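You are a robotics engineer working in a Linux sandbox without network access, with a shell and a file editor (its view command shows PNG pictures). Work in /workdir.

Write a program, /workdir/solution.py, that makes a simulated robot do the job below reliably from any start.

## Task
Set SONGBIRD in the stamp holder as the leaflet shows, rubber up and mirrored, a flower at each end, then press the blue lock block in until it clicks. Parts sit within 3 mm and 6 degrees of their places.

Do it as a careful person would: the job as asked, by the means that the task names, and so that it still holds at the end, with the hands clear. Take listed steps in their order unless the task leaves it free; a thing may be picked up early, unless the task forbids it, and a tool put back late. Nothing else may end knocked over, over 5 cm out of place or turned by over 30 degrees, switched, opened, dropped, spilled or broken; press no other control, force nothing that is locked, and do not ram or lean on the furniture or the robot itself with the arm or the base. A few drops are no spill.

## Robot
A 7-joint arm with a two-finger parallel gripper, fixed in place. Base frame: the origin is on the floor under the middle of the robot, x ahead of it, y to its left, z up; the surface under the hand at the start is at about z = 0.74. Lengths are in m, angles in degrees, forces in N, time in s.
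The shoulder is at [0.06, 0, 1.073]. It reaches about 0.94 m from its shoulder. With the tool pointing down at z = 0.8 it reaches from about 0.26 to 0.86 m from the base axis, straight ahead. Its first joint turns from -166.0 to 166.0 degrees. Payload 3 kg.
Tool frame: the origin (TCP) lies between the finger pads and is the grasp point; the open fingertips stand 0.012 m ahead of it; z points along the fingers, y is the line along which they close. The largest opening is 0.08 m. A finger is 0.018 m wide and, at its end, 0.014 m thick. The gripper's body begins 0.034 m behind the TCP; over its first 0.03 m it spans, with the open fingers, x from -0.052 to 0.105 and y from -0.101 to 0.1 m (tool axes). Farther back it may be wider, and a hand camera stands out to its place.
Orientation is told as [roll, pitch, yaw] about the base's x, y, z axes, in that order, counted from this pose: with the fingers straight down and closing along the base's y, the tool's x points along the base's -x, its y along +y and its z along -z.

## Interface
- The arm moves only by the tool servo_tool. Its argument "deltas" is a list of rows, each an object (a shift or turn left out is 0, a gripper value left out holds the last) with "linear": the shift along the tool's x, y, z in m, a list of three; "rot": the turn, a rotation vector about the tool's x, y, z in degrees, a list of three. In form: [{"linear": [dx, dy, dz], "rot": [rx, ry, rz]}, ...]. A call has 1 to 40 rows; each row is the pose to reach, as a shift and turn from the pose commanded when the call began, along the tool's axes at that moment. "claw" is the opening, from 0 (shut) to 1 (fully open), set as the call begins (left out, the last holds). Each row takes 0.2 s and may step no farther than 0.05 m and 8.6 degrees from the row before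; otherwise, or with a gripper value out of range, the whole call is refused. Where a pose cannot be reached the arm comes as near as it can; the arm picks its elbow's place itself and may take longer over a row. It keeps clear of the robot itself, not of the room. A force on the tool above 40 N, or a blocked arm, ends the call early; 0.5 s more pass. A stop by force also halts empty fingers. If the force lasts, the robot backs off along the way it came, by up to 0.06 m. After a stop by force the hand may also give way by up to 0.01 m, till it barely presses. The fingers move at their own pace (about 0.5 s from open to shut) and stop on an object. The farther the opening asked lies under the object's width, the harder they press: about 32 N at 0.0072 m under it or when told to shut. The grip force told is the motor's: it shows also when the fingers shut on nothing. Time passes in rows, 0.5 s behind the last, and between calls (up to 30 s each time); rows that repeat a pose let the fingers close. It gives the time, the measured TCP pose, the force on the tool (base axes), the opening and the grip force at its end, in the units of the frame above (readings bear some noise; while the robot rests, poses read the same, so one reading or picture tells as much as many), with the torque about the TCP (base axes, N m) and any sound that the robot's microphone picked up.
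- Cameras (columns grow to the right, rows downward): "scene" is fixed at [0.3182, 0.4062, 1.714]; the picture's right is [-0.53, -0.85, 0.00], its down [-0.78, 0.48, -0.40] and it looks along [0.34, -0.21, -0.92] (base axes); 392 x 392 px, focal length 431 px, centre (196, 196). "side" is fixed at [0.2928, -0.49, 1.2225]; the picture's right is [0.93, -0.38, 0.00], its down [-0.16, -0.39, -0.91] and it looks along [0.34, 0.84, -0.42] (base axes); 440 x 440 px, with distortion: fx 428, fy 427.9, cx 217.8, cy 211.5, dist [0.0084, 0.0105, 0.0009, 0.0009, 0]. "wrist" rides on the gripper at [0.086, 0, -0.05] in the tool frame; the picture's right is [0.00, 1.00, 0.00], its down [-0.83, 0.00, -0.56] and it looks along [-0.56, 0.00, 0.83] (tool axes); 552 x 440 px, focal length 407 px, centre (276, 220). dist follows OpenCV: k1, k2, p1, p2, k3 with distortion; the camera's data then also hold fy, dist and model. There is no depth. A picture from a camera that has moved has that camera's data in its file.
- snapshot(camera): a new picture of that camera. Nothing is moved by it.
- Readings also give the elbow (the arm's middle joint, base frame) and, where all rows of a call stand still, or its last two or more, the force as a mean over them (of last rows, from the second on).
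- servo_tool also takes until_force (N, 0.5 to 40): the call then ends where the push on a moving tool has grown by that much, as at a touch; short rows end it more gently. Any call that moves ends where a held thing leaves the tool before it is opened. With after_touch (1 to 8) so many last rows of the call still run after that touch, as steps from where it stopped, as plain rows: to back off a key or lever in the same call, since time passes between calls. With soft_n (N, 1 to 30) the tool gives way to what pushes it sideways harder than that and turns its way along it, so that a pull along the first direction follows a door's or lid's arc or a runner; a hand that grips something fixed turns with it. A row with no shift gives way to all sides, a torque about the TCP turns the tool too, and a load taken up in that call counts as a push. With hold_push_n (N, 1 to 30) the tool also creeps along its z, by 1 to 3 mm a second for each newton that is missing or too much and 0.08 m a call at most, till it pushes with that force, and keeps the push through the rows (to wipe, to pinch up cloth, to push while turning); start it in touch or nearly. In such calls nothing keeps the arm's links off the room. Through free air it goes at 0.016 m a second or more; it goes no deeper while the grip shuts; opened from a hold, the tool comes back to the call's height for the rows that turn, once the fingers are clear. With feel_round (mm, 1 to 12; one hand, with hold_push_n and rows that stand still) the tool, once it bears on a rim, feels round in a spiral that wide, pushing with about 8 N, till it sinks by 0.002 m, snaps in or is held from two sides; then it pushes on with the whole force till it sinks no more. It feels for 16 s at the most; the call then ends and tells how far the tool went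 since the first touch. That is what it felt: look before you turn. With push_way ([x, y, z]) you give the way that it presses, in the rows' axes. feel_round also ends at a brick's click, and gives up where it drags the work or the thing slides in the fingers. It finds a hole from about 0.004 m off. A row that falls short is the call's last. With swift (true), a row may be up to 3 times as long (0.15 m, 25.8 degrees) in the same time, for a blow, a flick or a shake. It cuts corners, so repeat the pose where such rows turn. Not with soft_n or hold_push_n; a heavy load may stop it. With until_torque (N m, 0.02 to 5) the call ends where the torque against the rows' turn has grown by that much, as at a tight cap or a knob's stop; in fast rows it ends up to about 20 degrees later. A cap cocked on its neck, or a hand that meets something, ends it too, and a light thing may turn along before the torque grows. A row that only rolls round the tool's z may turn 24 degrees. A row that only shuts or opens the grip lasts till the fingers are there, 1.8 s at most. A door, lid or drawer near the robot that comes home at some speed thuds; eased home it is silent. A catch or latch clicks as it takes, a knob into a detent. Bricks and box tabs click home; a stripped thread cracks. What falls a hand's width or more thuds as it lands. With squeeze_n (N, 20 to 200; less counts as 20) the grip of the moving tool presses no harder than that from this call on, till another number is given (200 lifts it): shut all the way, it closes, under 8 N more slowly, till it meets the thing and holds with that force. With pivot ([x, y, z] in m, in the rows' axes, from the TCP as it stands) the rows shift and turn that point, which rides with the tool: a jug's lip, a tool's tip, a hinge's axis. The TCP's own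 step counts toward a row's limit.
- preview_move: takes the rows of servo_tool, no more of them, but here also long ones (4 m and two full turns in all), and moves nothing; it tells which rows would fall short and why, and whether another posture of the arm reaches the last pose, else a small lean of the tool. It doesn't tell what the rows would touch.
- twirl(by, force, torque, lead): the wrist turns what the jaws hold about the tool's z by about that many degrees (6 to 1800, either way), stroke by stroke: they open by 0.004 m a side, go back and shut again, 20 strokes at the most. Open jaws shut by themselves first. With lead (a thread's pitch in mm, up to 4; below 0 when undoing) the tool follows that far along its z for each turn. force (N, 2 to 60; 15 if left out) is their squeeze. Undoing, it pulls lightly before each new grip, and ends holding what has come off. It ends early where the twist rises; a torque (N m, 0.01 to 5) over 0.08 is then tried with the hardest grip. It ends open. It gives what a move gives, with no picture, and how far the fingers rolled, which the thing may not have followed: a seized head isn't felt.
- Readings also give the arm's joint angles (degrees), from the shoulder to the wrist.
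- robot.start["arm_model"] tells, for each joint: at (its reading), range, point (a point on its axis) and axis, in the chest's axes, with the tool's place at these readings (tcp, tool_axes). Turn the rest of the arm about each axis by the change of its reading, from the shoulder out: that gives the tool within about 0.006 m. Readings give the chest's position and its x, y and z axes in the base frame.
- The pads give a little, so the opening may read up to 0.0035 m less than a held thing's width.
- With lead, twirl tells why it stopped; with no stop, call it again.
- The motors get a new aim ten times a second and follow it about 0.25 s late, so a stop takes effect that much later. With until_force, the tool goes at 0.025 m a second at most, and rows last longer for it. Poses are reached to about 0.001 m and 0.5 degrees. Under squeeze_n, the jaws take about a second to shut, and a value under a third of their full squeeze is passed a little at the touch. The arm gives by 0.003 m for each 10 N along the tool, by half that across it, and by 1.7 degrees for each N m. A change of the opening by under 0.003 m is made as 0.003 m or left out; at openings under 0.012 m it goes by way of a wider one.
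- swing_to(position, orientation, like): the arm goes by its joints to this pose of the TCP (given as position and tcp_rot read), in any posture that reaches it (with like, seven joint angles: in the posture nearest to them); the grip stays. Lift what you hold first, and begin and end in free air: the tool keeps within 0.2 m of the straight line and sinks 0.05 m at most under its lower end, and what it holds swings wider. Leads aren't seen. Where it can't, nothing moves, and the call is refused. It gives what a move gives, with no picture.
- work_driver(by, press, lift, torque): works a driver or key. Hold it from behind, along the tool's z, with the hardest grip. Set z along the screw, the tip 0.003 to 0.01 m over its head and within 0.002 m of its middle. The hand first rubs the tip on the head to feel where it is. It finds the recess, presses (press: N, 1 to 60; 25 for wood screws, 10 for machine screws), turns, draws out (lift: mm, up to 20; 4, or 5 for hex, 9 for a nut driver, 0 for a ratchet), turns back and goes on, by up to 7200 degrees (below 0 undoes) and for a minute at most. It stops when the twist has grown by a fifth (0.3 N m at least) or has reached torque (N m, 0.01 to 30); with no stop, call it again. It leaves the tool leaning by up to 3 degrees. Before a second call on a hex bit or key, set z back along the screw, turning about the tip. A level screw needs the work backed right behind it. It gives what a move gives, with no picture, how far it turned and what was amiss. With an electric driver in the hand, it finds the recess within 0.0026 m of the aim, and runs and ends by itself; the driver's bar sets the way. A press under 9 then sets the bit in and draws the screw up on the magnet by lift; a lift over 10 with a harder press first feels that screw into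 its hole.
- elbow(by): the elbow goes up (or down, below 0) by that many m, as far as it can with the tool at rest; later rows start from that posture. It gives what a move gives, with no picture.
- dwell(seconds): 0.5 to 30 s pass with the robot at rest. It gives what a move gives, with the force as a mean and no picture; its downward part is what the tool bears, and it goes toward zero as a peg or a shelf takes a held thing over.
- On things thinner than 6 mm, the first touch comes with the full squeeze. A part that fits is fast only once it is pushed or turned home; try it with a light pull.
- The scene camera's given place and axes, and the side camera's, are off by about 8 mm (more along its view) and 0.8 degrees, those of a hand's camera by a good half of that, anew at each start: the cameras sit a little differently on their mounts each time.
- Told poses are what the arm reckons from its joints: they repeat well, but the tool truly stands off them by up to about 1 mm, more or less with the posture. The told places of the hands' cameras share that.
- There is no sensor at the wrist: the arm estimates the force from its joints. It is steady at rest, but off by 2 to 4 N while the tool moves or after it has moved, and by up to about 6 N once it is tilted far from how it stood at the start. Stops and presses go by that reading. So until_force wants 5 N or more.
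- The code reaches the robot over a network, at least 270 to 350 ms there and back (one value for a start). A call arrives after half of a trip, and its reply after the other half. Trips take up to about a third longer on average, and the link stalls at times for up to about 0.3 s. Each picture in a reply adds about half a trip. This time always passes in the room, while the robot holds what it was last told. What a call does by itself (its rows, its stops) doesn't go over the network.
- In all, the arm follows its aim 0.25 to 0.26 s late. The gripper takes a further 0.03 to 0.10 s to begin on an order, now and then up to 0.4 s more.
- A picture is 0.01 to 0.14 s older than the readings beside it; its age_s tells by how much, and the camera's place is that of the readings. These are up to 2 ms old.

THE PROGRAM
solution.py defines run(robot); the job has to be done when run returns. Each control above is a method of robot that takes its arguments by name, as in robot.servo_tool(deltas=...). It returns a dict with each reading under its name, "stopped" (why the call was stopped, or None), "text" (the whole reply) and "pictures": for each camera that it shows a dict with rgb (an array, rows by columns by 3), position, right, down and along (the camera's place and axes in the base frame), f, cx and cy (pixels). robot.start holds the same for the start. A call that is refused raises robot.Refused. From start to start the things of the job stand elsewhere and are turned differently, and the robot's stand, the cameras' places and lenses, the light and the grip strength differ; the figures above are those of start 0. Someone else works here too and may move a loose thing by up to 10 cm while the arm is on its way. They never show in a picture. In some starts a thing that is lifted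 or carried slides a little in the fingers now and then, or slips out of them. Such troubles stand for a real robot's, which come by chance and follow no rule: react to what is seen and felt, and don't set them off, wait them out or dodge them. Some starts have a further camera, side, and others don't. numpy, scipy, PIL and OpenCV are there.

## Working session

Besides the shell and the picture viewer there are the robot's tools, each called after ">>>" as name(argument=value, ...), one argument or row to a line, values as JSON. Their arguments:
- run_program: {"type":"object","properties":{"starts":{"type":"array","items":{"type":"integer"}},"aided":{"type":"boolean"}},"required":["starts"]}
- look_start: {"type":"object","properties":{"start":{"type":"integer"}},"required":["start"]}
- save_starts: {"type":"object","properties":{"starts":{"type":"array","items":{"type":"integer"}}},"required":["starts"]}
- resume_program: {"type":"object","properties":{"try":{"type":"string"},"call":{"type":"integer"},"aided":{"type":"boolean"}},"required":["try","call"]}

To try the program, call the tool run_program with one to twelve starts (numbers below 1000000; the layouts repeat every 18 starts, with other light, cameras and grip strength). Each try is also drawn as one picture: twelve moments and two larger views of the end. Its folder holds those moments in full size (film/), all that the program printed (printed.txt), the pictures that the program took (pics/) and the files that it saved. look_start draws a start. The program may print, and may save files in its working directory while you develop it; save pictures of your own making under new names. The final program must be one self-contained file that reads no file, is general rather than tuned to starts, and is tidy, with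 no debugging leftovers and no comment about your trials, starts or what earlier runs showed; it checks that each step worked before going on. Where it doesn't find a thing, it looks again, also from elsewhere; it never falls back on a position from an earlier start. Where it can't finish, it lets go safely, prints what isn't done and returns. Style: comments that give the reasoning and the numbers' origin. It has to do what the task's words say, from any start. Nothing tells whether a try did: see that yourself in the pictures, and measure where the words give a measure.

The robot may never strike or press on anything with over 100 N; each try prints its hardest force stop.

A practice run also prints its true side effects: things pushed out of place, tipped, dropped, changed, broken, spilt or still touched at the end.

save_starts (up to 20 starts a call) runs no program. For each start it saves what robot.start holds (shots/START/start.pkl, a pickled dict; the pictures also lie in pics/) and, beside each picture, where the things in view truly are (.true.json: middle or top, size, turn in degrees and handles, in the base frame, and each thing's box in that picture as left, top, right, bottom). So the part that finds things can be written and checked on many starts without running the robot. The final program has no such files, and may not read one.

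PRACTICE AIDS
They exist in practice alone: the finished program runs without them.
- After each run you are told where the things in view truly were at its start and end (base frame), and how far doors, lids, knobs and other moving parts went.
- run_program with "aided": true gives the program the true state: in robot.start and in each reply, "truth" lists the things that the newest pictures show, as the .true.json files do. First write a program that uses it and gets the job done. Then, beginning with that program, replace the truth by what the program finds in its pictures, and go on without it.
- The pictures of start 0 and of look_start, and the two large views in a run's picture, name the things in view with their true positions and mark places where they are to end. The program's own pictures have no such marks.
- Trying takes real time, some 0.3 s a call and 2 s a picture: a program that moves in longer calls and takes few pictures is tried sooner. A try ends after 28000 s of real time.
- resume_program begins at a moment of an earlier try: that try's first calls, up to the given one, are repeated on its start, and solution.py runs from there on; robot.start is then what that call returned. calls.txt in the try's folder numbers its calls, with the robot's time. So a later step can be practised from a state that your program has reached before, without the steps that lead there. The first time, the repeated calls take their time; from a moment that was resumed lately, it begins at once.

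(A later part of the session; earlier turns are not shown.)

```bash
cd /workdir/dev; wc -l *.py; cat build.sh; cat p1.py
```

```text
    48 base0.py
   137 core.py
    58 exp.py
    42 geo.py
    50 harness.py
    59 lab.py
    30 meas1.py
    29 meas2.py
    24 meas3.py
    55 meas4.py
    23 meas5.py
    42 meas6.py
    35 meas7.py
   242 p1.py
   345 p2.py
   124 p3.py
   546 p4.py
    17 show.py
     9 t1.py
    18 t2.py
    14 t3.py
    23 t4.py
    11 t5.py
    36 t6.py
    12 t7.py
    25 x1.py
    35 x2.py
    28 x3.py
  2117 total
#!/bin/bash
cd /workdir/dev
if [ "$1" = final ]; then cat p1.py p2.py p3.py p4.py | grep -v '# DEV$' > ../solution.py; else cat p1.py p2.py p3.py p4.py harness.py $2 > ../solution.py; fi
python3 -m py_compile ../solution.py && rm -rf ../__pycache__
"""Sets SONGBIRD in the stamp holder, a flower at each end, and presses the lock block home.

The scene camera only tells where the mat lies. All else is measured with the wrist camera, by
fitting the edges of each thing's shape to its pictures. The trough leaves 0.45 mm a side, so the
camera's true seat on the hand is worked out first, and each part is measured in the fingers, in
the same picture as the trough, before it is lowered.

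Lengths are in m and angles in degrees unless a name or a factor MM says otherwise.
"""
import itertools

import cv2
import numpy as np
from scipy.ndimage import gaussian_filter1d, map_coordinates
from scipy.spatial.transform import Rotation

MM = 0.001
DEG = np.pi / 180
UP = np.array([0.0, 0.0, 1.0])


class Trouble(Exception):
    """A step did not work out: look again and try anew."""


# ------------------------------------------------------------------------------------ geometry

def turn(axes, degrees):
    return Rotation.from_euler(axes, degrees, degrees=True).as_matrix()


def spin(vector):
    """The rotation matrix of a rotation vector (radians)."""
    return cv2.Rodrigues(np.array(vector, float))[0]


def spin_of(R):
    return Rotation.from_matrix(R).as_rotvec()


def wrap(degrees):
    return (degrees + 180) % 360 - 180


def norm(v):
    return np.linalg.norm(v, axis=-1)


def unit(v):
    return v / np.maximum(norm(v), 1e-12)[..., None]


def grid(*axes):
    """All combinations of the values given for each axis, as rows."""
    return np.array(list(itertools.product(*axes)), float)


class Pose:
    """A frame: its origin p and its axes, the columns of R. Calling it maps points out of it."""

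    def __init__(self, p=(0, 0, 0), R=np.eye(3)):
        self.p, self.R = np.array(p, float), np.array(R, float)

    def __call__(self, points):
        return np.asarray(points) @ self.R.T + self.p

    def __matmul__(self, other):
        return Pose(self(other.p), self.R @ other.R)

    def inv(self):
        return Pose(-self.p @ self.R, self.R.T)

    def shifted(self, by):
        return Pose(self.p + by, self.R)

    def at_height(self, z):
        return Pose([self.p[0], self.p[1], z], self.R)

    def nudged(self, step, axes):
        """Shifted by step[:3] and turned in place by step[3:] (radians), both in the given axes."""
        return Pose(self.p + axes @ step[:3], spin(axes @ step[3:]) @ self.R)

    def step_to(self, other, axes):
        """The step that nudges this pose into the other."""
        return np.r_[(other.p - self.p) @ axes, spin_of(other.R @ self.R.T) @ axes]

    def near(self, other, length, degrees):
        step = self.step_to(other, np.eye(3))
        return norm(step[:3]) < length and norm(step[3:]) < degrees * DEG

    @property
    def yaw(self):
        return np.arctan2(self.R[1, 0], self.R[0, 0]) / DEG

    @property
    def tilt(self):
        return np.arccos(np.clip(self.R[2, 2], -1, 1)) / DEG


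class Box:
    """A block of space between two corners in a frame."""

    def __init__(self, frame, low, high):
        self.pose = frame @ Pose((np.array(low) + high) / 2)
        self.half = (np.array(high) - low) / 2

    def corners(self):
        return self.pose(grid((-1, 1), (-1, 1), (-1, 1)) * self.half)

    def distance(self, points):
        """How far the points lie outside; below 0 inside."""
        out = abs((points - self.pose.p) @ self.pose.R) - self.half
        return norm(np.maximum(out, 0)) + np.minimum(out.max(-1), 0)

    def cuts(self, eye, points, share):
        """Whether the rays from the eye to the points meet the box within that share of their way."""
        start, way = (eye - self.pose.p) @ self.pose.R, (points - eye) @ self.pose.R
        way = np.where(abs(way) < 1e-9, 1e-9, way)
        a, b = (-self.half - start) / way, (self.half - start) / way
        enter, leave = np.minimum(a, b).max(-1), np.maximum(a, b).min(-1)
        return (enter < leave) & (enter < share) & (leave > 0)


def along_loop(corners, step):
    """Points spread along a closed line of 3-D corners, and the line's direction at each."""
    sides = np.roll(corners, -1, 0) - corners
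    counts = np.round(norm(sides) / step).astype(int)
    side = np.repeat(np.arange(len(corners)), counts)
    share = np.concatenate([(np.arange(n) + 0.5) / n for n in counts if n])
    return corners[side] + sides[side] * share[:, None], unit(sides[side])


def rectangle(half_x, half_y, z=0.0):
    return np.array([[-half_x, -half_y, z], [half_x, -half_y, z], [half_x, half_y, z], [-half_x, half_y, z]])


# ------------------------------------------------------------------------------------ the things
# All sizes were measured in calibrated close-ups of the kit.

# The leaflet's order of setting, from the plain end of the trough to the end marked LOCK. The
# rubber is mirrored, so the word runs backwards; the letters' feet point to the label's side.
ROW = ['flower', *reversed('SONGBIRD'), 'flower', 'lock']

# A block's frame: the middle of its body, x along the word, y to the letter's head, z to the rubber.
WIDTHS = {'flower': 15.4, 'A': 18.4, 'B': 17.1, 'D': 17.2, 'E': 16.0, 'G': 18.3, 'I': 11.0, 'N': 16.7,
          'O': 18.7, 'R': 17.7, 'S': 16.6, 'T': 17.0, 'lock': 22.0}            # mm; A, E, T are spares
HALF_LENGTH, HALF_HEIGHT, RUBBER_TOP = 13 * MM, 12 * MM, 13.7 * MM
# These look (nearly) alike when turned half round. The small letter printed on the foot's face tells.
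TWO_WAY = ('I', 'N', 'O', 'S')

# The rubber's outlines from above, in 0.1 mm: counter-clockwise, then any holes, clockwise.
GLYPHS = {
    'flower': '-42,-62 -27,-63 -13,-56 0,-42 13,-56 27,-63 42,-62 55,-55 62,-42 63,-27 56,-13 42,0 56,13 '
              '63,27 62,42 55,55 42,62 27,63 13,56 0,42 -13,56 -27,63 -42,62 -55,55 -62,42 -63,27 -56,13 '
              '-42,0 -56,-13 -63,-27 -62,-42 -55,-55',
    'A': '-77,-99 -47,-99 -31,-50 31,-50 47,-99 77,-99 19,99 -19,99 / -20,-15 0,48 20,-15',
    'B': '71,-99 71,99 -17,99 -39,92 -55,78 -61,63 -61,36 -53,18 -40,5 -54,-3 -65,-15 -72,-38 -67,-68 '
         '-55,-85 -38,-96 -24,-99 / 39,-68 -15,-68 -30,-63 -38,-49 -37,-30 -28,-17 -7,-12 39,-12 / '
         '38,19 -8,19 -21,24 -27,36 -26,57 -18,66 -1,69 38,69',
    'D': '72,-99 72,99 6,99 -19,94 -43,81 -58,62 -71,19 -70,-21 -58,-61 -40,-84 -22,-94 -4,-99 / '
         '39,-67 4,-67 -12,-62 -24,-51 -31,-38 -39,-12 -38,18 -28,45 -10,62 0,66 39,66',
    'E': '66,-99 66,99 -61,99 -61,68 31,68 31,18 -55,18 -55,-14 31,-14 31,-67 -66,-67 -66,-99',
    'G': '20,-98 43,-87 64,-64 75,-31 77,-4 75,30 65,62 43,87 12,99 -24,98 -41,92 -61,77 -74,50 -46,40 '
         '-36,55 -14,67 4,68 25,58 39,40 44,3 38,-37 25,-57 8,-66 -23,-65 -47,-54 -47,-24 -10,-24 -10,4 '
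         '-77,4 -77,-69 -55,-87 -24,-98',
    'I': '-17,-99 17,-99 17,99 -17,99',
    'N': '-69,-99 -32,-99 39,37 39,-99 69,-99 69,99 32,99 -39,-37 -39,99 -69,99',
    'O': '15,-99 45,-86 63,-66 78,-22 78,22 63,66 45,86 15,99 -15,99 -45,86 -63,66 -78,22 -78,-22 -63,-66 '
         '-45,-86 -15,-99 / 0,-68 -20,-63 -36,-48 -46,-15 -46,15 -36,48 -20,63 0,68 20,63 36,48 46,15 '
         '46,-15 36,-48 20,-63',
    'R': '-73,-99 -38,-99 0,-23 41,-23 41,-99 73,-99 73,99 -26,98 -43,90 -58,76 -66,56 -64,20 -54,0 '
         '-33,-17 / 40,10 -11,10 -23,13 -31,22 -33,48 -22,64 -7,68 40,68',
    'S': '41,-92 55,-81 68,-49 39,-43 34,-54 21,-66 7,-70 -15,-69 -31,-60 -36,-50 -35,-36 -23,-22 33,-4 '
         '54,14 60,27 61,58 53,77 37,91 13,98 -30,95 -50,84 -63,53 -34,47 -27,60 -7,71 9,71 25,62 29,44 '
         '17,26 -32,11 -57,-5 -67,-24 -67,-60 -58,-79 -41,-93 -22,-98 22,-99',
    'T': '-17,-99 17,-99 17,67 71,67 71,99 -71,99 -71,67 -17,67',
}

# The holder's frame: the middle of the brass rim's top, x to the LOCK end, the label on the -y side.
RIM_HALF = (100.35 * MM, 19.6 * MM)
TROUGH_END, TROUGH_DEPTH, PIN_X = 94.55 * MM, 10 * MM, 82.85 * MM
BASE_LOW, BASE_HIGH = np.array([-112, -34, -28]) * MM, np.array([112, 34, -12]) * MM
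LABEL = grid(np.linspace(74, 91, 9), np.linspace(-31, -23, 5), [-12]) * MM
PLAY = 0.2 * MM     # a block's share of the 3 mm by which the trough is longer than the row

# The mat's frame: the middle of its top, x away from the robot.
MAT_HALF, MAT_THICKNESS, TABLE_Z = (0.155, 0.42), 9 * MM, 0.74
RAILS = [((0.101, y, 0), (0.109, y + 0.24, 0.006)) for y in (-0.36, 0.12)]
# The leaflet stands 18 mm or more behind the mat and leans back by 27 degrees. A plane just in
# front of it, along the whole mat, is kept clear; that keeps the hand off the wall as well.
LEAFLET_FOOT, LEAFLET_LEAN = np.array([0.170, 0, -MAT_THICKNESS]), 25


def place_in_row(index):
    """Where the part with that index belongs, in the holder's frame."""
    x = -TROUGH_END + (sum(WIDTHS[kind] for kind in ROW[:index]) + WIDTHS[ROW[index]] / 2) * MM
    return Pose([PIN_X if ROW[index] == 'lock' else x + (index + 1) * PLAY, 0, HALF_HEIGHT - TROUGH_DEPTH])


class Shape:
    """A kind of block: the corners of its body and the outline of its rubber."""

    def __init__(self, kind):
        self.half = np.array([WIDTHS[kind] * MM / 2, HALF_LENGTH, HALF_HEIGHT])
        signs = grid((-1, 1), (-1, 1), (-1, 1))
        self.loops = []
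        if kind == 'lock':
            # Its foot tapers by 2.5 mm a side over 6 mm, so that it wedges the row together.
            x, y, z = self.half
            self.body = np.r_[rectangle(x, y, z), rectangle(x, y, 6 * MM - z), rectangle(x - 2.5 * MM, y, -z)]
            self.top = HALF_HEIGHT
            return
        # The wood's edges are rounded; a 0.4 mm bevel gives the same outline.
        self.body = np.concatenate([signs * (self.half - 0.4 * MM * (1 - axis)) for axis in np.eye(3)])
        self.top = RUBBER_TOP
        for loop in GLYPHS[kind].split('/'):
            corners = np.array([corner.split(',') for corner in loop.split()], float) * 0.1 * MM
            self.loops.append(np.c_[corners, np.full(len(corners), RUBBER_TOP)])
        self.glyph, self.glyph_way = map(np.concatenate, zip(*(along_loop(c, 1.5 * MM) for c in self.loops)))

    def box(self, pose):
        return Box(pose, -self.half, [*self.half[:2], self.top])


SHAPES = {kind: Shape(kind) for kind in WIDTHS}


class Block:
    """A block as last seen. sure tells whether it is known which way round it is."""

    def __init__(self, kind, pose, sure=False, seen_from=np.inf):
        self.kind, self.pose, self.seen_from = kind, pose, seen_from
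        self.sure = sure or kind not in TWO_WAY
        self.shape = SHAPES[kind]

    @property
    def box(self):
        return self.shape.box(self.pose)

    @property
    def upright(self):
        return self.pose.tilt < 12
```

```bash
cd /workdir/dev; cat p2.py
```

```text
# ------------------------------------------------------------------------------------ pictures

class View:
    """A picture, its camera's pose (x right, y down, z ahead) and its colours sorted by thing."""

    def __init__(self, picture):
        self.rgb = picture['rgb'].astype(np.float32)
        u, _, vt = np.linalg.svd(np.array([picture[axis] for axis in ('right', 'down', 'along')]).T)
        self.told = self.cam = Pose(picture['position'], u @ vt)
        self.f = picture['f']
        self.centre = np.array([picture['cx'], picture['cy']]) - 0.5    # pixel i spans i to i + 1
        self.open = np.pad(np.ones(np.array(self.rgb.shape[:2]) - 6, np.uint8), 3)
        r, g, b = np.moveaxis(self.rgb, 2, 0)
        # Each map is high on its thing and low around it. They are sums of channels, not ratios,
        # so that blur does not shift their edges.
        self.maps = {'brass': (r + g) / 2, 'wood': r - g, 'rubber': -g, 'lock': b - g}
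        # Ratios hold in light and shade. Rubber gives 0.45 here; wood, brass and the base under 0.15.
        r, g, b = np.moveaxis(cv2.GaussianBlur(self.rgb, (0, 0), 0.6), 2, 0)
        self.red = np.clip((np.minimum(r - g, r - 2 * g + b) / (r + g + 20) - 0.1) / 0.2, 0, 1)
        self.blue = ((b - g) / (b + g + 20) > 0.09) & (b > 1.5 * r)
        self.green = ((g - r) / (g + r + 10) > 0.1) & ~self.blue

    def project(self, points, cam=None):
        cam = cam or self.cam
        q = (np.asarray(points) - cam.p) @ cam.R
        return q[..., :2] / np.maximum(q[..., 2:], MM) * self.f + self.centre

    def on_level(self, pixels, z):
        """Where the pixels' rays meet the level z."""
        flat = (np.asarray(pixels, float) - self.centre) / self.f
        rays = np.concatenate([flat, np.ones_like(flat[..., :1])], -1) @ self.cam.R.T
        return self.cam.p + rays * (z - self.cam.p[2]) / np.minimum(rays[..., 2:], -0.05)

    def sample(self, image, points):
        uv = self.project(points)
        return map_coordinates(np.asarray(image, np.float32), [uv[..., 1], uv[..., 0]], order=1)

    def shows(self, points):
        return self.sample(self.open, points) > 0.99

    def cover(self, points, margin):
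        """Marks the hull of the points, grown by so many pixels, as hidden."""
        hull = cv2.convexHull(np.clip(self.project(points), -3000, 3000).astype(np.int32))
        cv2.fillConvexPoly(self.open, hull, 0)
        cv2.polylines(self.open, [hull], True, 0, 2 * margin)

    def find_edges(self, name, points, outwards, ways, reach):
        """Searches across the given edge points, so many pixels each way, for the steepest fall of
        that map (with no name, for any change of colour). Gives the spots, the normals, the falls."""
        uv = self.project(points)
        way = unit(self.project(points + 0.1 * MM * ways) - uv)
        normal = np.c_[way[:, 1], -way[:, 0]]
        normal *= np.sign(np.sum(normal * (self.project(points + 0.1 * MM * outwards) - uv), 1))[:, None]
        steps = np.arange(-reach - 1.5, reach + 1.6, 0.5)
        spots = (uv[:, None, None] + steps[:, None, None] * normal[:, None, None]
                 + np.array([[-1.0], [0.0], [1.0]]) * way[:, None, None])

        def fall_of(image):
            across = map_coordinates(image, [spots[..., 1], spots[..., 0]], order=1, mode='nearest').mean(2)
            return -2 * gaussian_filter1d(across, 1.3, order=1, axis=1, mode='nearest')

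        fall = fall_of(self.maps[name]) if name else np.sqrt(sum(fall_of(self.rgb[..., c]) ** 2 for c in range(3)))
        i, each = fall[:, 3:-3].argmax(1) + 3, np.arange(len(points))
        a, b, c = fall[each, i - 1], fall[each, i], fall[each, i + 1]
        peak = steps[i] + 0.5 * np.clip(0.5 * (a - c) / np.minimum(a - 2 * b + c, -1e-6), -1, 1)
        return uv + peak[:, None] * normal, normal, b


# An edge set is (map's name, points, outward normals, directions), in the thing's own frame.

def unhidden(edges, view, pose, others, share=0.995):
    """The part of an edge set that is in the picture and not behind one of the other boxes."""
    name, points, outwards, ways = edges
    beside = pose(points + 0.7 * MM * outwards)
    keep = view.shows(beside)
    for box in others:
        keep &= ~box.cuts(view.cam.p, beside, share)
    return name, points[keep], outwards[keep], ways[keep]


def rim_edges(others=()):
    """The brass rim's outer edge: in any light, brass is brighter than the base and its own flank."""
    points, ways = along_loop(rectangle(*RIM_HALF), 2.5 * MM)
    return lambda view, pose: [unhidden(('brass', points, np.cross(ways, UP), ways), view, pose, others)]


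def block_edges(kind, others=(), on_mat=True, body=True):
    """A block's outline against what lies behind it, and its rubber's outline against the wood."""
    shape = SHAPES[kind]

    def edges(view, pose):
        eye, sets = pose.inv()(view.cam.p), []
        if body:
            hull = cv2.convexHull(view.project(pose(shape.body)).astype(np.float32), returnPoints=False)
            points, ways = along_loop(shape.body[hull[:, 0]], 2 * MM)
            outwards = unit(np.cross(ways, points - eye))
            outwards *= np.sign(np.sum(outwards * points, 1))[:, None]
            name = 'lock' if kind == 'lock' else 'wood' if on_mat else None
            sets.append(unhidden((name, points, outwards, ways), view, pose, others, np.inf))
        if shape.loops and unit(eye - RUBBER_TOP * UP)[2] > 0.2:
            # Where the rubber's dark flank faces the camera, its outline is the flank's foot.
            points, outwards = shape.glyph.copy(), np.cross(shape.glyph_way, UP)
            points[np.sum((eye - points) * outwards, 1) > 0, 2] = HALF_HEIGHT
            sets.append(unhidden(('rubber', points, outwards, shape.glyph_way), view, pose, others))
        return sets
    return edges


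def fit(pose, edges_of, views, reaches, spread, axes=np.eye(3), mount=None):
    """Moves a pose until the thing's edges lie on those in the views.

    reaches are the search widths (pixels) of the rounds, spread how far off the first guess may be
    (mm and degrees, in the given axes). With a mount, the camera's error is fitted too. Gives the
    pose, the mount and, for each edge set, the share of its points that lie on an edge.
    """
    guess, free = pose, 6 if mount is None else 12
    # The mount's spread is the robot's stated one: some 5 mm and half a degree.
    stiffness = (np.r_[spread, 5, 5, 5, 0.5, 0.5, 0.5] * np.tile(np.repeat([MM, DEG], 3), 2))[:free] ** -2.0

    def moved(step):
        return pose.nudged(step[:6], axes), mount and mount.nudged(step[6:], np.eye(3))

    def misses(at, seat):
        return [np.sum((view.project(at(points), seat and view.told @ seat) - spots) * normals, 1)
                for view, points, spots, normals, _ in found]

    for reach in reaches:
        found = []
        for view in views:
            view.cam = view.told @ mount if mount else view.cam
            for name, points, outwards, ways in edges_of(view, pose):
                if len(points):
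                    found.append((view, points, *view.find_edges(
                        name, pose(points), outwards @ pose.R.T, ways @ pose.R.T, reach)))
        if not found:
            return guess, mount, np.zeros(1)
        strong = np.concatenate([falls > 4 for *_, falls in found])     # grain alone stays under 4
        for _ in range(3):
            miss = np.concatenate(misses(pose, mount))
            slopes = np.array([np.concatenate(misses(*moved(e))) - miss for e in np.eye(free) * 1e-6]).T / 1e-6
            weights = strong / (1 + (miss / max(reach / 4, 0.6)) ** 2)
            drift = guess.step_to(pose, axes)
            if mount:
                drift = np.r_[drift, Pose().step_to(mount, np.eye(3))]
            pose, mount = moved(-np.linalg.solve(slopes.T @ (slopes * weights[:, None]) + np.diag(stiffness),
                                                 slopes.T @ (weights * miss) + stiffness * drift))
    support = [np.mean((abs(miss) < 1.2) & (falls > 4)) for miss, (*_, falls) in zip(misses(pose, mount), found)]
    return pose, mount, np.array(support)


def overlap(view, image, polygons, around):
    """How well a painted shape matches an image of shares (0 to 1), judged within the hull of some
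    points: shared area over joint area. polygons are lists of 3-D loops, each list painted even-odd."""
    around = view.project(around)
    low = np.maximum(around.min(0).astype(int) - 1, 0)
    high = np.minimum(around.max(0).astype(int) + 3, image.shape[::-1])
    if (high - low).min() < 2:
        return 0.0
    window = np.s_[low[1]:high[1], low[0]:high[0]]
    fine = np.zeros(3 * (high - low)[::-1], np.uint8)
    for loops in polygons:
        cv2.fillPoly(fine, [np.round(((view.project(c) - low) * 3 + 1) * 8).astype(np.int32) for c in loops],
                     255, shift=3)
    painted = cv2.resize(fine, tuple(high - low), interpolation=cv2.INTER_AREA) / 255
    judged = cv2.fillConvexPoly(np.zeros(painted.shape, np.uint8),
                                cv2.convexHull(np.round(around - low).astype(np.int32)), 1) * view.open[window]
    seen = image[window].astype(float)
    return np.sum(np.minimum(painted, seen) * judged) / max(np.sum(np.maximum(painted, seen) * judged), 1)


def glyph_match(view, kind, pose):
    """How well the red in the picture matches that block's rubber, flanks included."""
    shape = SHAPES[kind]
    layers = [[pose(loop - depth * UP) for loop in shape.loops] for depth in (0, 0.8 * MM, 1.5 * MM)]
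    return overlap(view, view.red, layers, pose(rectangle(*shape.half[:2] + 0.5 * MM, RUBBER_TOP)))


def body_match(view, mask, kind, pose):
    """How well a mask matches that block's outline."""
    body = pose(SHAPES[kind].body)
    hull = cv2.convexHull(view.project(body).astype(np.float32), returnPoints=False)[:, 0]
    return overlap(view, mask, [[body[hull]]], pose.p + 1.35 * (body - pose.p))


PATCH = np.stack([*np.meshgrid(*[np.arange(-16, 16.1, 0.8) * MM] * 2), np.zeros((41, 41))], -1)


def glyph_patterns():
    """Each glyph at each 6 degrees, painted on PATCH about its centroid, for a first guess."""
    guesses, patterns = [], []
    for kind in GLYPHS:
        for yaw in range(0, 360, 6):
            R = turn('z', yaw)
            fine = cv2.fillPoly(np.zeros((164, 164), np.uint8), [
                np.round((loop @ R.T)[:, :2] / (0.2 * MM) + 81.5).astype(np.int32) for loop in SHAPES[kind].loops], 255)
            middle = np.argwhere(fine).mean(0)[::-1] - 81.5
            fine = np.roll(fine, -np.round(middle).astype(int), (1, 0))
            pattern = cv2.GaussianBlur(cv2.resize(fine, (41, 41), interpolation=cv2.INTER_AREA) / 255, (0, 0), 0.9)
            patterns.append(unit((pattern - pattern.mean()).ravel()))
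            guesses.append((kind, Pose([*(-middle * 0.2 * MM), 0], R)))
    return guesses, np.array(patterns, np.float32)


GLYPH_GUESSES, GLYPH_PATTERNS = glyph_patterns()
# A block stands flat on a known level. Its size in the picture would tell its height only to 1 %.
STANDING = (5, 5, 0.1, 0.1, 0.1, 15)


def blobs(view, mask, z, smallest, largest):
    """The patches of a mask that are whole in the picture and of that area (mm^2, across the line
    of sight) if they lie at the level z. Gives each one's mask and its middle on that level."""
    count, labels, stats, middles = cv2.connectedComponentsWithStats(mask.astype(np.uint8))
    cut = np.unique(labels[view.open == 0])
    for label in range(1, count):
        middle = view.on_level(middles[label], z)
        ray = (middle - view.cam.p) @ view.cam.R
        area = stats[label, cv2.CC_STAT_AREA] * (ray[2] / view.f / MM) ** 2 * unit(ray)[2]
        if label not in cut and smallest < area < largest:
            yield labels == label, middle


def read_glyph(view, mask, middle, others):
    """The standing block whose rubber makes that red patch, or None."""
    red = view.red * cv2.dilate(mask.astype(np.uint8), np.ones((3, 3), np.uint8))
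    patch = view.sample(red, middle + PATCH)
    if patch.sum() < 20:
        return None
    middle = middle + np.tensordot(patch, PATCH) / patch.sum()
    patch = view.sample(red, middle + PATCH)
    likeness = GLYPH_PATTERNS @ unit((patch - patch.mean()).ravel())
    tried, best, best_score = [], None, 0
    for i in np.argsort(-likeness)[:60]:
        kind, offset = GLYPH_GUESSES[i]
        if likeness[i] < max(likeness.max() - 0.15, 0.55) or len(tried) == 5:
            break
        period = 180 if kind in ('I', 'N', 'O', 'flower') else 360
        if any(k == kind and abs(wrap((yaw - offset.yaw) * 360 / period)) < 50 for k, yaw in tried):
            continue
        tried.append((kind, offset.yaw))
        guess = offset.shifted(middle - (RUBBER_TOP - 0.8 * MM) * UP)
        scale = view.f * MM / norm(middle - view.cam.p)
        pose, _, support = fit(guess, block_edges(kind, others), [view], (1 + scale, 1.5, 1.5), STANDING)
        match = glyph_match(view, kind, pose)
        # The body's outline has a say too: it alone tells which way a flower's block runs.
        score = match + 0.3 * support.mean()
        if match > 0.65 and support[-1] > 0.55 and score > best_score:
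            best, best_score = Block(kind, pose, seen_from=norm(pose.p - view.cam.p)), score
    return best


def read_foot(view, block, others):
    """Looks for the small letter on the block's end faces and turns its pose to suit."""
    for side in (-1, 1):
        face = block.pose(grid(np.arange(-3.6, 3.7, 0.4), [13 * side], np.arange(-5, 8.1, 0.4)) * MM)
        facing = unit(view.cam.p - face.mean(0)) @ block.pose.R[:, 1] * side
        # The print's strokes are 1 mm wide and blur away under about 0.9 pixels to the mm.
        if facing * view.f * MM / norm(view.cam.p - block.pose.p) < 0.9 or not view.shows(face).all():
            continue
        if any(box.cuts(view.cam.p, face, 1).any() for box in others):
            continue
        shade = view.sample(view.rgb[..., 0], face).reshape(19, -1)
        dip = 1 - np.percentile(shade / np.percentile(shade, 80, axis=0), 4)
        if not 0.15 < dip < 0.3:
            if (dip >= 0.3) == (side > 0):
                block.pose = block.pose @ Pose(R=turn('z', 180))
            block.sure = True
    return block


def read_lock(view, mask, middle, others):
    """The standing lock block that makes that blue patch, or None."""
    guesses = [Pose(middle, turn('z', yaw)) for yaw in range(0, 180, 5)]
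    first = max(guesses, key=lambda pose: body_match(view, mask, 'lock', pose))
    best, best_score = None, 0
    for yaw in (0, 90):
        pose, _, support = fit(first @ Pose(R=turn('z', yaw)), block_edges('lock', others), [view],
                               (6, 3, 1.5, 1.5), STANDING)
        score = body_match(view, mask, 'lock', pose) + 0.3 * support.mean()
        if support.mean() > 0.7 and score > best_score:
            best, best_score = Block('lock', pose, seen_from=norm(pose.p - view.cam.p)), score
    return best


def level_grid(middle, yaw, half, cell):
    """Points on a level square about the middle; the first index runs along the yaw."""
    steps = np.arange(-half, half + cell / 2, cell)
    flat = np.stack([*np.meshgrid(steps, steps, indexing='ij'), np.zeros((len(steps),) * 2)], -1)
    return Pose(middle, turn('z', yaw))(flat)


def find_mat(views, z, cell):
    """The pose of the mat-sized rectangle that holds the most green and the least else."""
    def votes(points):
        seen = sum(view.shows(points) * 1.0 for view in views)
        green = sum(view.sample(view.green * view.open, points) for view in views)
        # Arm and parts hide some green, so its absence counts for less than its presence.
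        return np.where(seen > 0, 1.5 * green / np.maximum(seen, 1) - 0.5, 0).astype(np.float32)

    points = level_grid([0.5, 0, z], 0, 1.0, 5 * MM)
    patches = cv2.morphologyEx((votes(points) > 0.25).astype(np.uint8), cv2.MORPH_OPEN, np.ones((5, 5), np.uint8))
    count, labels, stats, _ = cv2.connectedComponentsWithStats(patches)
    if count < 2 or stats[1:, cv2.CC_STAT_AREA].max() * (5 * MM) ** 2 < 0.05:
        return None
    green = points[labels == 1 + stats[1:, cv2.CC_STAT_AREA].argmax()]
    _, sides, yaw = cv2.minAreaRect((green[:, :2] / MM).astype(np.float32))
    yaw += 90 * (sides[0] > sides[1])
    middle = green.mean(0)
    yaw += 180 * (turn('z', yaw)[:, 0] @ middle < 0)
    size = tuple(2 * int(round(half / cell)) + 1 for half in MAT_HALF[::-1])
    best, best_sum = None, -np.inf
    for way in yaw + np.arange(-1.5, 1.6, 0.5):
        points = level_grid(middle, way, 0.6, cell)
        sums = cv2.boxFilter(votes(points), -1, size, borderType=cv2.BORDER_CONSTANT)
        if sums.max() > best_sum:
            best, best_sum = Pose(points[np.unravel_index(sums.argmax(), sums.shape)], turn('z', way)), sums.max()
    return best


def find_holder(view, z, others=()):
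    """The holder's pose from one picture that shows its whole rim, or None: a bright frame of the
    rim's size with dark on all four sides, and the blue label at one corner."""
    cell, guesses = 2 * MM, []
    bright = np.log(view.maps['brass'] + 10)
    middle = view.on_level(view.centre, z)
    for yaw in range(0, 180, 3):
        points = level_grid(middle, yaw, 0.3, cell)
        top, seen = view.sample(bright, points), view.shows(points)
        steps = []
        for axis, band in ((0, (2, 15)), (1, (90, 2))):
            mean = cv2.blur(top, band[::-1])
            for side in (-1, 1):
                inside, outside = (side * int(round((RIM_HALF[axis] + d) / cell)) for d in (-3 * MM, 4 * MM))
                steps.append(np.where(np.roll(seen, -outside, axis),
                                      np.roll(mean, -inside, axis) - np.roll(mean, -outside, axis), -1))
        score = np.min(steps, 0) + np.mean(steps, 0)
        guesses.append((score.max(), Pose(points[np.unravel_index(score.argmax(), score.shape)], turn('z', yaw))))
    for _, guess in sorted(guesses, key=lambda scored: -scored[0])[:5]:
        pose, _, support = fit(guess, rim_edges(others), [view], (8, 5, 3, 1.5, 1.5), (10, 10, 15, 3, 3, 5))
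        ends = [pose, pose @ Pose(R=turn('z', 180))]
        blue = [view.sample(view.blue, end(LABEL)).mean() for end in ends]
        if support.mean() > 0.75 and abs(blue[0] - blue[1]) > 0.12:
            return ends[int(np.argmax(blue))]
    return None
```

```bash
cd /workdir/dev; cat p3.py; cat harness.py; cat lab.py; cat show.py
```

```text
# ------------------------------------------------------------------------------------ the arm

TOOL_DOWN = np.diag([-1.0, 1.0, -1.0])
SHOULDER = np.array([0.06, 0.0, 1.073])
FULL_OPENING, FINGER_TIP, FINGER_HALF = 0.08, 12 * MM, 9 * MM


def finger_boxes(tool, opening):
    """Each finger's tip as the robot's data give it, and its shank, which flares outwards."""
    half = opening / 2
    return [Box(tool @ Pose(R=turn('z', way)), low, high) for way in (0, 180) for low, high in (
        ((-FINGER_HALF, half, -8 * MM), (FINGER_HALF, half + 14.5 * MM, FINGER_TIP)),
        ((-11 * MM, half + 2 * MM, -34 * MM), (11 * MM, half + 26 * MM, -8 * MM)))]


def body_boxes(tool):
    """The gripper's bar, the box and the camera on its two sides, and the wrist, with 2 mm to spare."""
    return [Box(tool, np.array(low) * MM, np.array(high) * MM) for low, high in (
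        ((-22, -103, -60), (22, 103, -32)), ((-34, -104, -110), (34, 104, -55)),
        ((-54, -19, -80), (0, 19, -32)), ((0, -16, -100), (107, 16, -32)), ((-80, -80, -260), (80, 80, -110)))]


def least_gap(boxes, others):
    """The least room between any of the boxes and any of the others, by separating axes."""
    (pa, Ra, ha), (pb, Rb, hb) = ([np.array(column) for column in zip(*((b.pose.p, b.pose.R.T, b.half) for b in group))]
                                  for group in (boxes, others))
    shape = (len(boxes), len(others), 3, 3)
    Ra, Rb = np.broadcast_to(Ra[:, None], shape), np.broadcast_to(Rb[None], shape)
    crossed = np.cross(Ra[:, :, :, None], Rb[:, :, None]).reshape(*shape[:2], 9, 3)
    axes = np.concatenate([Ra, Rb, np.where(norm(crossed)[..., None] > 1e-3, unit(crossed), UP)], 2)
    gaps = (abs(np.einsum('abkx,abx->abk', axes, pb[None] - pa[:, None]))
            - np.einsum('abki,ai->abk', abs(axes @ Ra.swapaxes(2, 3)), ha)
            - np.einsum('abki,bi->abk', abs(axes @ Rb.swapaxes(2, 3)), hb))
    return gaps.max(2).min()


def bearing(point):
    return np.arctan2(point[1], point[0] - SHOULDER[0]) / DEG


def lean_and_yaw(tool):
    """Splits the tool's turn into a lean (rotation vector) and a yaw, counted as the last joint runs."""
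    axis = np.cross(-UP, tool.R[:, 2])
    lean = unit(axis) * np.arctan2(norm(axis), -tool.R[2, 2])
    middle = bearing(tool.p) + 45       # the last joint's range, -209 to 119, has its middle there
    return lean, middle + wrap(Pose(R=spin(-lean) @ tool.R @ TOOL_DOWN).yaw - middle)


def stretch(tool):
    """From shoulder to wrist. The wrist lies 0.207 m behind the TCP and 0.088 m off the tool's axis."""
    way = tool.p - 0.207 * tool.R[:, 2] - SHOULDER
    along = way @ tool.R[:, 2]
    return np.hypot(along, norm(way - along * tool.R[:, 2]) - 0.088)


def reachable(tool):
    """The arm's links span 0.719 m. The last joint turns 164 degrees either way from its middle,
    of which the elbow's own swing may use up some 25."""
    return 0.3 < stretch(tool) < 0.71 and abs(lean_and_yaw(tool)[1] - bearing(tool.p) - 45) < 138


def between(start, goal, step):
    """Poses from start (left out) to goal, at most that step and 8 degrees apart."""
    (lean_a, yaw_a), (lean_b, yaw_b) = lean_and_yaw(start), lean_and_yaw(goal)
    degrees = abs(yaw_b - yaw_a) + norm(lean_b - lean_a) / DEG
    count = max(1, int(np.ceil(max(norm(goal.p - start.p) / step, degrees / 8))))
    return [Pose(start.p + (goal.p - start.p) * k,
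                 spin(lean_a + (lean_b - lean_a) * k) @ turn('z', yaw_a + (yaw_b - yaw_a) * k) @ TOOL_DOWN)
            for k in np.arange(1, count + 1) / count]


class Arm:
    """Moves the tool to poses in the base frame and takes the wrist camera's pictures."""

    def __init__(self, robot):
        self.robot = robot
        self.take(robot.start)
        self.aim = self.pose
        self.mount = Pose()         # the wrist camera's true pose, seen from its told one
        self.calibrated = False
        self.first_seat = self.seat = self.pose.inv() @ View(robot.start['pictures']['wrist']).told
        self.seat_steps = []

    def take(self, reading):
        self.reading = reading
        self.pose = Pose(reading['position'], turn('xyz', reading['tcp_rot']) @ TOOL_DOWN)
        self.opening = reading['grip_width']

    def run(self, poses, **options):
        """Goes through the poses and rests there. Gives the reason if the move was stopped."""
        poses = poses + poses[-1:]
        for first in range(0, len(poses), 40):
            part = poses[first:first + 40]
            steps = [self.aim.step_to(pose, self.aim.R) for pose in part]
            self.take(self.robot.servo_tool(deltas=[
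                {'linear': step[:3].tolist(), 'rot': (step[3:] / DEG).tolist()} for step in steps], **options))
            log('   move', fmt(part[-1]), options or '', 'err', part[-1].step_to(self.pose, np.eye(3)) / np.repeat([MM, DEG], 3), 't', self.reading['t'], 'F', self.reading['force'], 'w', self.opening, 'J', np.array(self.reading['joint angles']).round().astype(int), self.reading['stopped'] or '', extras(self.reading))  # DEV
            # Rows count from the pose last commanded, which is not told. The joints stick up to
            # 0.5 mm off it, so it is tracked by reckoning and drawn only partly to the readings.
            if self.reading['stopped'] or not self.pose.near(part[-1], 4 * MM, 2):
                self.aim = self.pose
                return self.reading['stopped'] or 'the arm fell short'
            self.aim = part[-1].nudged(0.3 * part[-1].step_to(self.pose, np.eye(3)), np.eye(3))
        return None

    def move(self, goal, step=0.04, **options):
        return self.run(between(self.aim, goal, step), **options)

    def grip(self, opening):
        self.run([self.aim], claw=float(np.clip(opening / FULL_OPENING, 0, 1)))

    def look(self):
        """A wrist picture with the fingers masked. Its tool is the TCP's pose when it was taken."""
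        view = View(self.robot.snapshot(camera='wrist')['pictures']['wrist'])
        # The camera's pose is told more finely than the tool's, so the tool's is taken from it.
        self.seat_steps.append(self.first_seat.step_to(self.pose.inv() @ view.told, np.eye(3)))
        self.seat = self.first_seat.nudged(np.median(self.seat_steps, 0), np.eye(3))
        view.tool, view.cam = view.told @ self.seat.inv(), view.told @ self.mount
        for box in finger_boxes(view.tool, self.opening):
            view.cover(box.corners(), 4 if self.calibrated else 45)     # a mount 10 mm off: 45 pixels
        log('   look', keep(view, self))  # DEV
        return view


# ---- development harness
import pickle, time, traceback
np.set_printoptions(precision=2, suppress=True, linewidth=220)
_LOG = open('log.txt', 'w'); _VIEWS = []; _TRUTH = {}; _CALLS = []
def log(*a): print(*a, file=_LOG, flush=True)
def fmt(p): return None if p is None else f'[{p.p[0]*1e3:.1f} {p.p[1]*1e3:.1f} {p.p[2]*1e3:.1f} y{p.yaw:.1f} t{p.tilt:.1f}]'
def extras(l): return {k: v for k, v in l.items() if k not in ('stopped','text','t','position','tcp_rot','force','mean force','ft_torque','grip_width','grip_force','joint angles','elbow','chest position','chest axes','pictures','truth',"joints allow a turn about the tool's z of")} or ''
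_STATES = {}; _JOBS = []
def _pp(p): return None if p is None else (p.p, p.R)
def keep(view, arm):
    j = _JOBS[0]; bl = lambda b: (b.kind, _pp(b.pose), b.sure)
    _STATES[len(_CALLS)] = dict(mat=_pp(j.mat), holder=_pp(j.holder), row=[bl(b) for b in j.row], loose=[bl(b) for b in j.loose], held=j.held and bl(j.held), mount=_pp(arm.mount), seat=_pp(arm.seat))
    return f'#{len(_CALLS)}'
_init = Job.__init__
def _init2(s, r): _JOBS.append(s); _init(s, r)
Job.__init__ = _init2
def miss(b):
    T = [t for t in _TRUTH.get('now', []) if 'block' in t['name'] and (b.kind.lower() in t['name'].split())]
    if not T: return fmt(b.pose)
    t = min(T, key=lambda t: norm(np.array(t['centre']) - b.pose.p)); d = (b.pose.p + [0, 0, .001] - t['centre']) * 1e3
    return f"({d[0]:.1f},{d[1]:.1f},{d[2]:.1f},{wrap(b.pose.yaw - t['yaw']):.0f})"
class _Proxy:
    def __init__(s, r): s._r = r; s.start = r.start; s.Refused = r.Refused
    def __getattr__(s, n):
        f = getattr(s._r, n)
        def g(**k):
            out = f(**k); _CALLS.append((n, k, out))
            if out.get('truth'): _TRUTH['now'] = out['truth']
            return out
        return g
_run = run
def run(robot):
    t = time.process_time()
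    try: _run(_Proxy(robot))
    except Exception: log(traceback.format_exc()); print(traceback.format_exc()[-600:])
    log('cpu', time.process_time() - t)
    pickle.dump((robot.start, _CALLS), open('calls.pkl', 'wb'))
    pickle.dump(_STATES, open('states.pkl', 'wb'))
def load_job(robot, folder, n):
    st = pickle.load(open(f'/workdir/runs/{folder}/states.pkl', 'rb'))[n]
    P = lambda p: p and Pose(*p); B = lambda b: b and Block(b[0], P(b[1]), b[2])
    r = robot.dwell(seconds=0.5); r['pictures'] = robot.snapshot(camera='wrist')['pictures']; robot.start = r
    j = Job(robot)
    j.mat, j.holder, j.row, j.loose, j.held = P(st['mat']), P(st['holder']), [B(b) for b in st['row']], [B(b) for b in st['loose']], B(st['held'])
    j.arm.mount, j.arm.calibrated = P(st['mount']), True
    return j
def _tz(word='lock b'):
    return [(t['centre'], t['yaw'], t.get('tilt'), t.get('foot_top_z')) for t in _TRUTH.get('now', []) if word in t['name']]
"""offline helpers"""
import pickle, glob, re, sys
src = ''.join(open(f'/workdir/dev/p{i}.py').read() for i in (1, 2, 3, 4))
exec(src)
np.set_printoptions(precision=2, suppress=True, linewidth=220)
def log(*a): print(*a)
def fmt(p): return None if p is None else f'[{p.p[0]*1e3:.1f} {p.p[1]*1e3:.1f} {p.p[2]*1e3:.1f} y{p.yaw:.1f} t{p.tilt:.1f}]'
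def miss(b): return fmt(b.pose)
U = np.repeat([MM, DEG], 3)
class Rec:
    def __init__(s, run, start='*'):
        s.dir = glob.glob(f'/workdir/runs/{int(run):03d}_start{start}')[0]
        try: s.states = pickle.load(open(s.dir + '/states.pkl', 'rb'))
        except OSError: pass
        s.start, s.calls = pickle.load(open(s.dir + '/calls.pkl', 'rb'))
        s.log = open(s.dir + '/log.txt').read().split('\n')
        m = [l for l in s.log if l.startswith('calibrate')][-1]
        s.mount = Pose().nudged(np.array(re.findall(r'\[([^\]]*)\]', m)[1].split(), float) * U, np.eye(3))
        steps = []; first = None
        for n, k, r in s.calls:
            if n == 'snapshot' and k['camera'] == 'wrist':
                seat = s.pose(r).inv() @ View(r['pictures']['wrist']).told
                first = first or seat; steps.append(first.step_to(seat, np.eye(3)))
                if len(steps) > 20: break
        s.seat = first.nudged(np.median(steps, 0), np.eye(3))
    def pose(s, r):
        if 'position' not in r:
            i = [id(c[2]) for c in s.calls].index(id(r))
            while 'position' not in s.calls[i][2]: i -= 1
            r = s.calls[i][2]
        s.opening = r['grip_width']
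        return Pose(r['position'], turn('xyz', r['tcp_rot']) @ TOOL_DOWN)
    def view(s, n):
        r = s.calls[n - 1][2]; s.pose(r)
        v = View(r['pictures']['wrist']); v.tool, v.cam = v.told @ s.seat.inv(), v.told @ s.mount
        for box in finger_boxes(v.tool, s.opening): v.cover(box.corners(), 4)
        return v
def job_at(r, n):
    """The job's state as it was just after look n."""
    st = r.states[n]; P = lambda p: p and Pose(*p); B = lambda b: b and Block(b[0], P(b[1]), b[2])
    j = Job.__new__(Job); j.arm = Arm.__new__(Arm)
    j.mat, j.holder, j.row, j.loose, j.held = P(st['mat']), P(st['holder']), [B(b) for b in st['row']], [B(b) for b in st['loose']], B(st['held'])
    v = r.view(n); j.arm.mount, j.arm.seat, j.arm.calibrated, j.arm.opening, j.arm.aim, j.arm.pose = P(st['mount']), P(st['seat']), True, r.opening, v.tool, v.tool
    return j, v
def draw(view, items, crop=None, k=4):
    """items: (edges_of, pose, colour)"""
    im = np.ascontiguousarray(view.rgb[..., ::-1].astype(np.uint8))
    im[view.open == 0] = im[view.open == 0] * 0.75
    im = cv2.resize(im, None, fx=k, fy=k, interpolation=cv2.INTER_CUBIC)
    for edges_of, pose, colour in items:
        for name, pts, outw, ways in edges_of(view, pose):
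            if len(pts):
                for u, v in view.project(pose(pts)): cv2.circle(im, (int((u + .5) * k), int((v + .5) * k)), 2, colour, -1)
    return im if crop is None else im[crop[1]*k:crop[3]*k, crop[0]*k:crop[2]*k]
def save(name, ims, cols=None):
    cols = cols or len(ims)
    ims = list(ims)
    while len(ims) % cols: ims.append(np.zeros_like(ims[0]))
    cv2.imwrite(f'/workdir/v/{name}.png', np.vstack([np.hstack(ims[i:i + cols]) for i in range(0, len(ims), cols)]))
import sys, pickle, cv2, numpy as np
run, out = sys.argv[1], sys.argv[2]
import glob
run, _, st = run.partition(':')
d = glob.glob(f'/workdir/runs/{int(run):03d}_start{st or "*"}')[0]
start, calls = pickle.load(open(d + '/calls.pkl', 'rb'))
ims = []
for n in sys.argv[3:]:
    pics = calls[int(n) - 1][2]['pictures']
    im = list(pics.values())[0]['rgb'][..., ::-1].copy()
    im = cv2.resize(im, (552, 440)) if im.shape[1] != 552 else im
    cv2.putText(im, n, (5, 20), 0, 0.6, (0, 255, 255), 2); ims.append(im)
cols = 2 if len(ims) in (2, 4) else min(3, len(ims))
while len(ims) % cols: ims.append(np.zeros_like(ims[0]))
sheet = np.vstack([np.hstack(ims[i:i + cols]) for i in range(0, len(ims), cols)])
if len(ims) <= 2: sheet = cv2.resize(sheet, None, fx=1.6, fy=1.6, interpolation=cv2.INTER_CUBIC)
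cv2.imwrite(f'/workdir/v/{out}.png', sheet)
```

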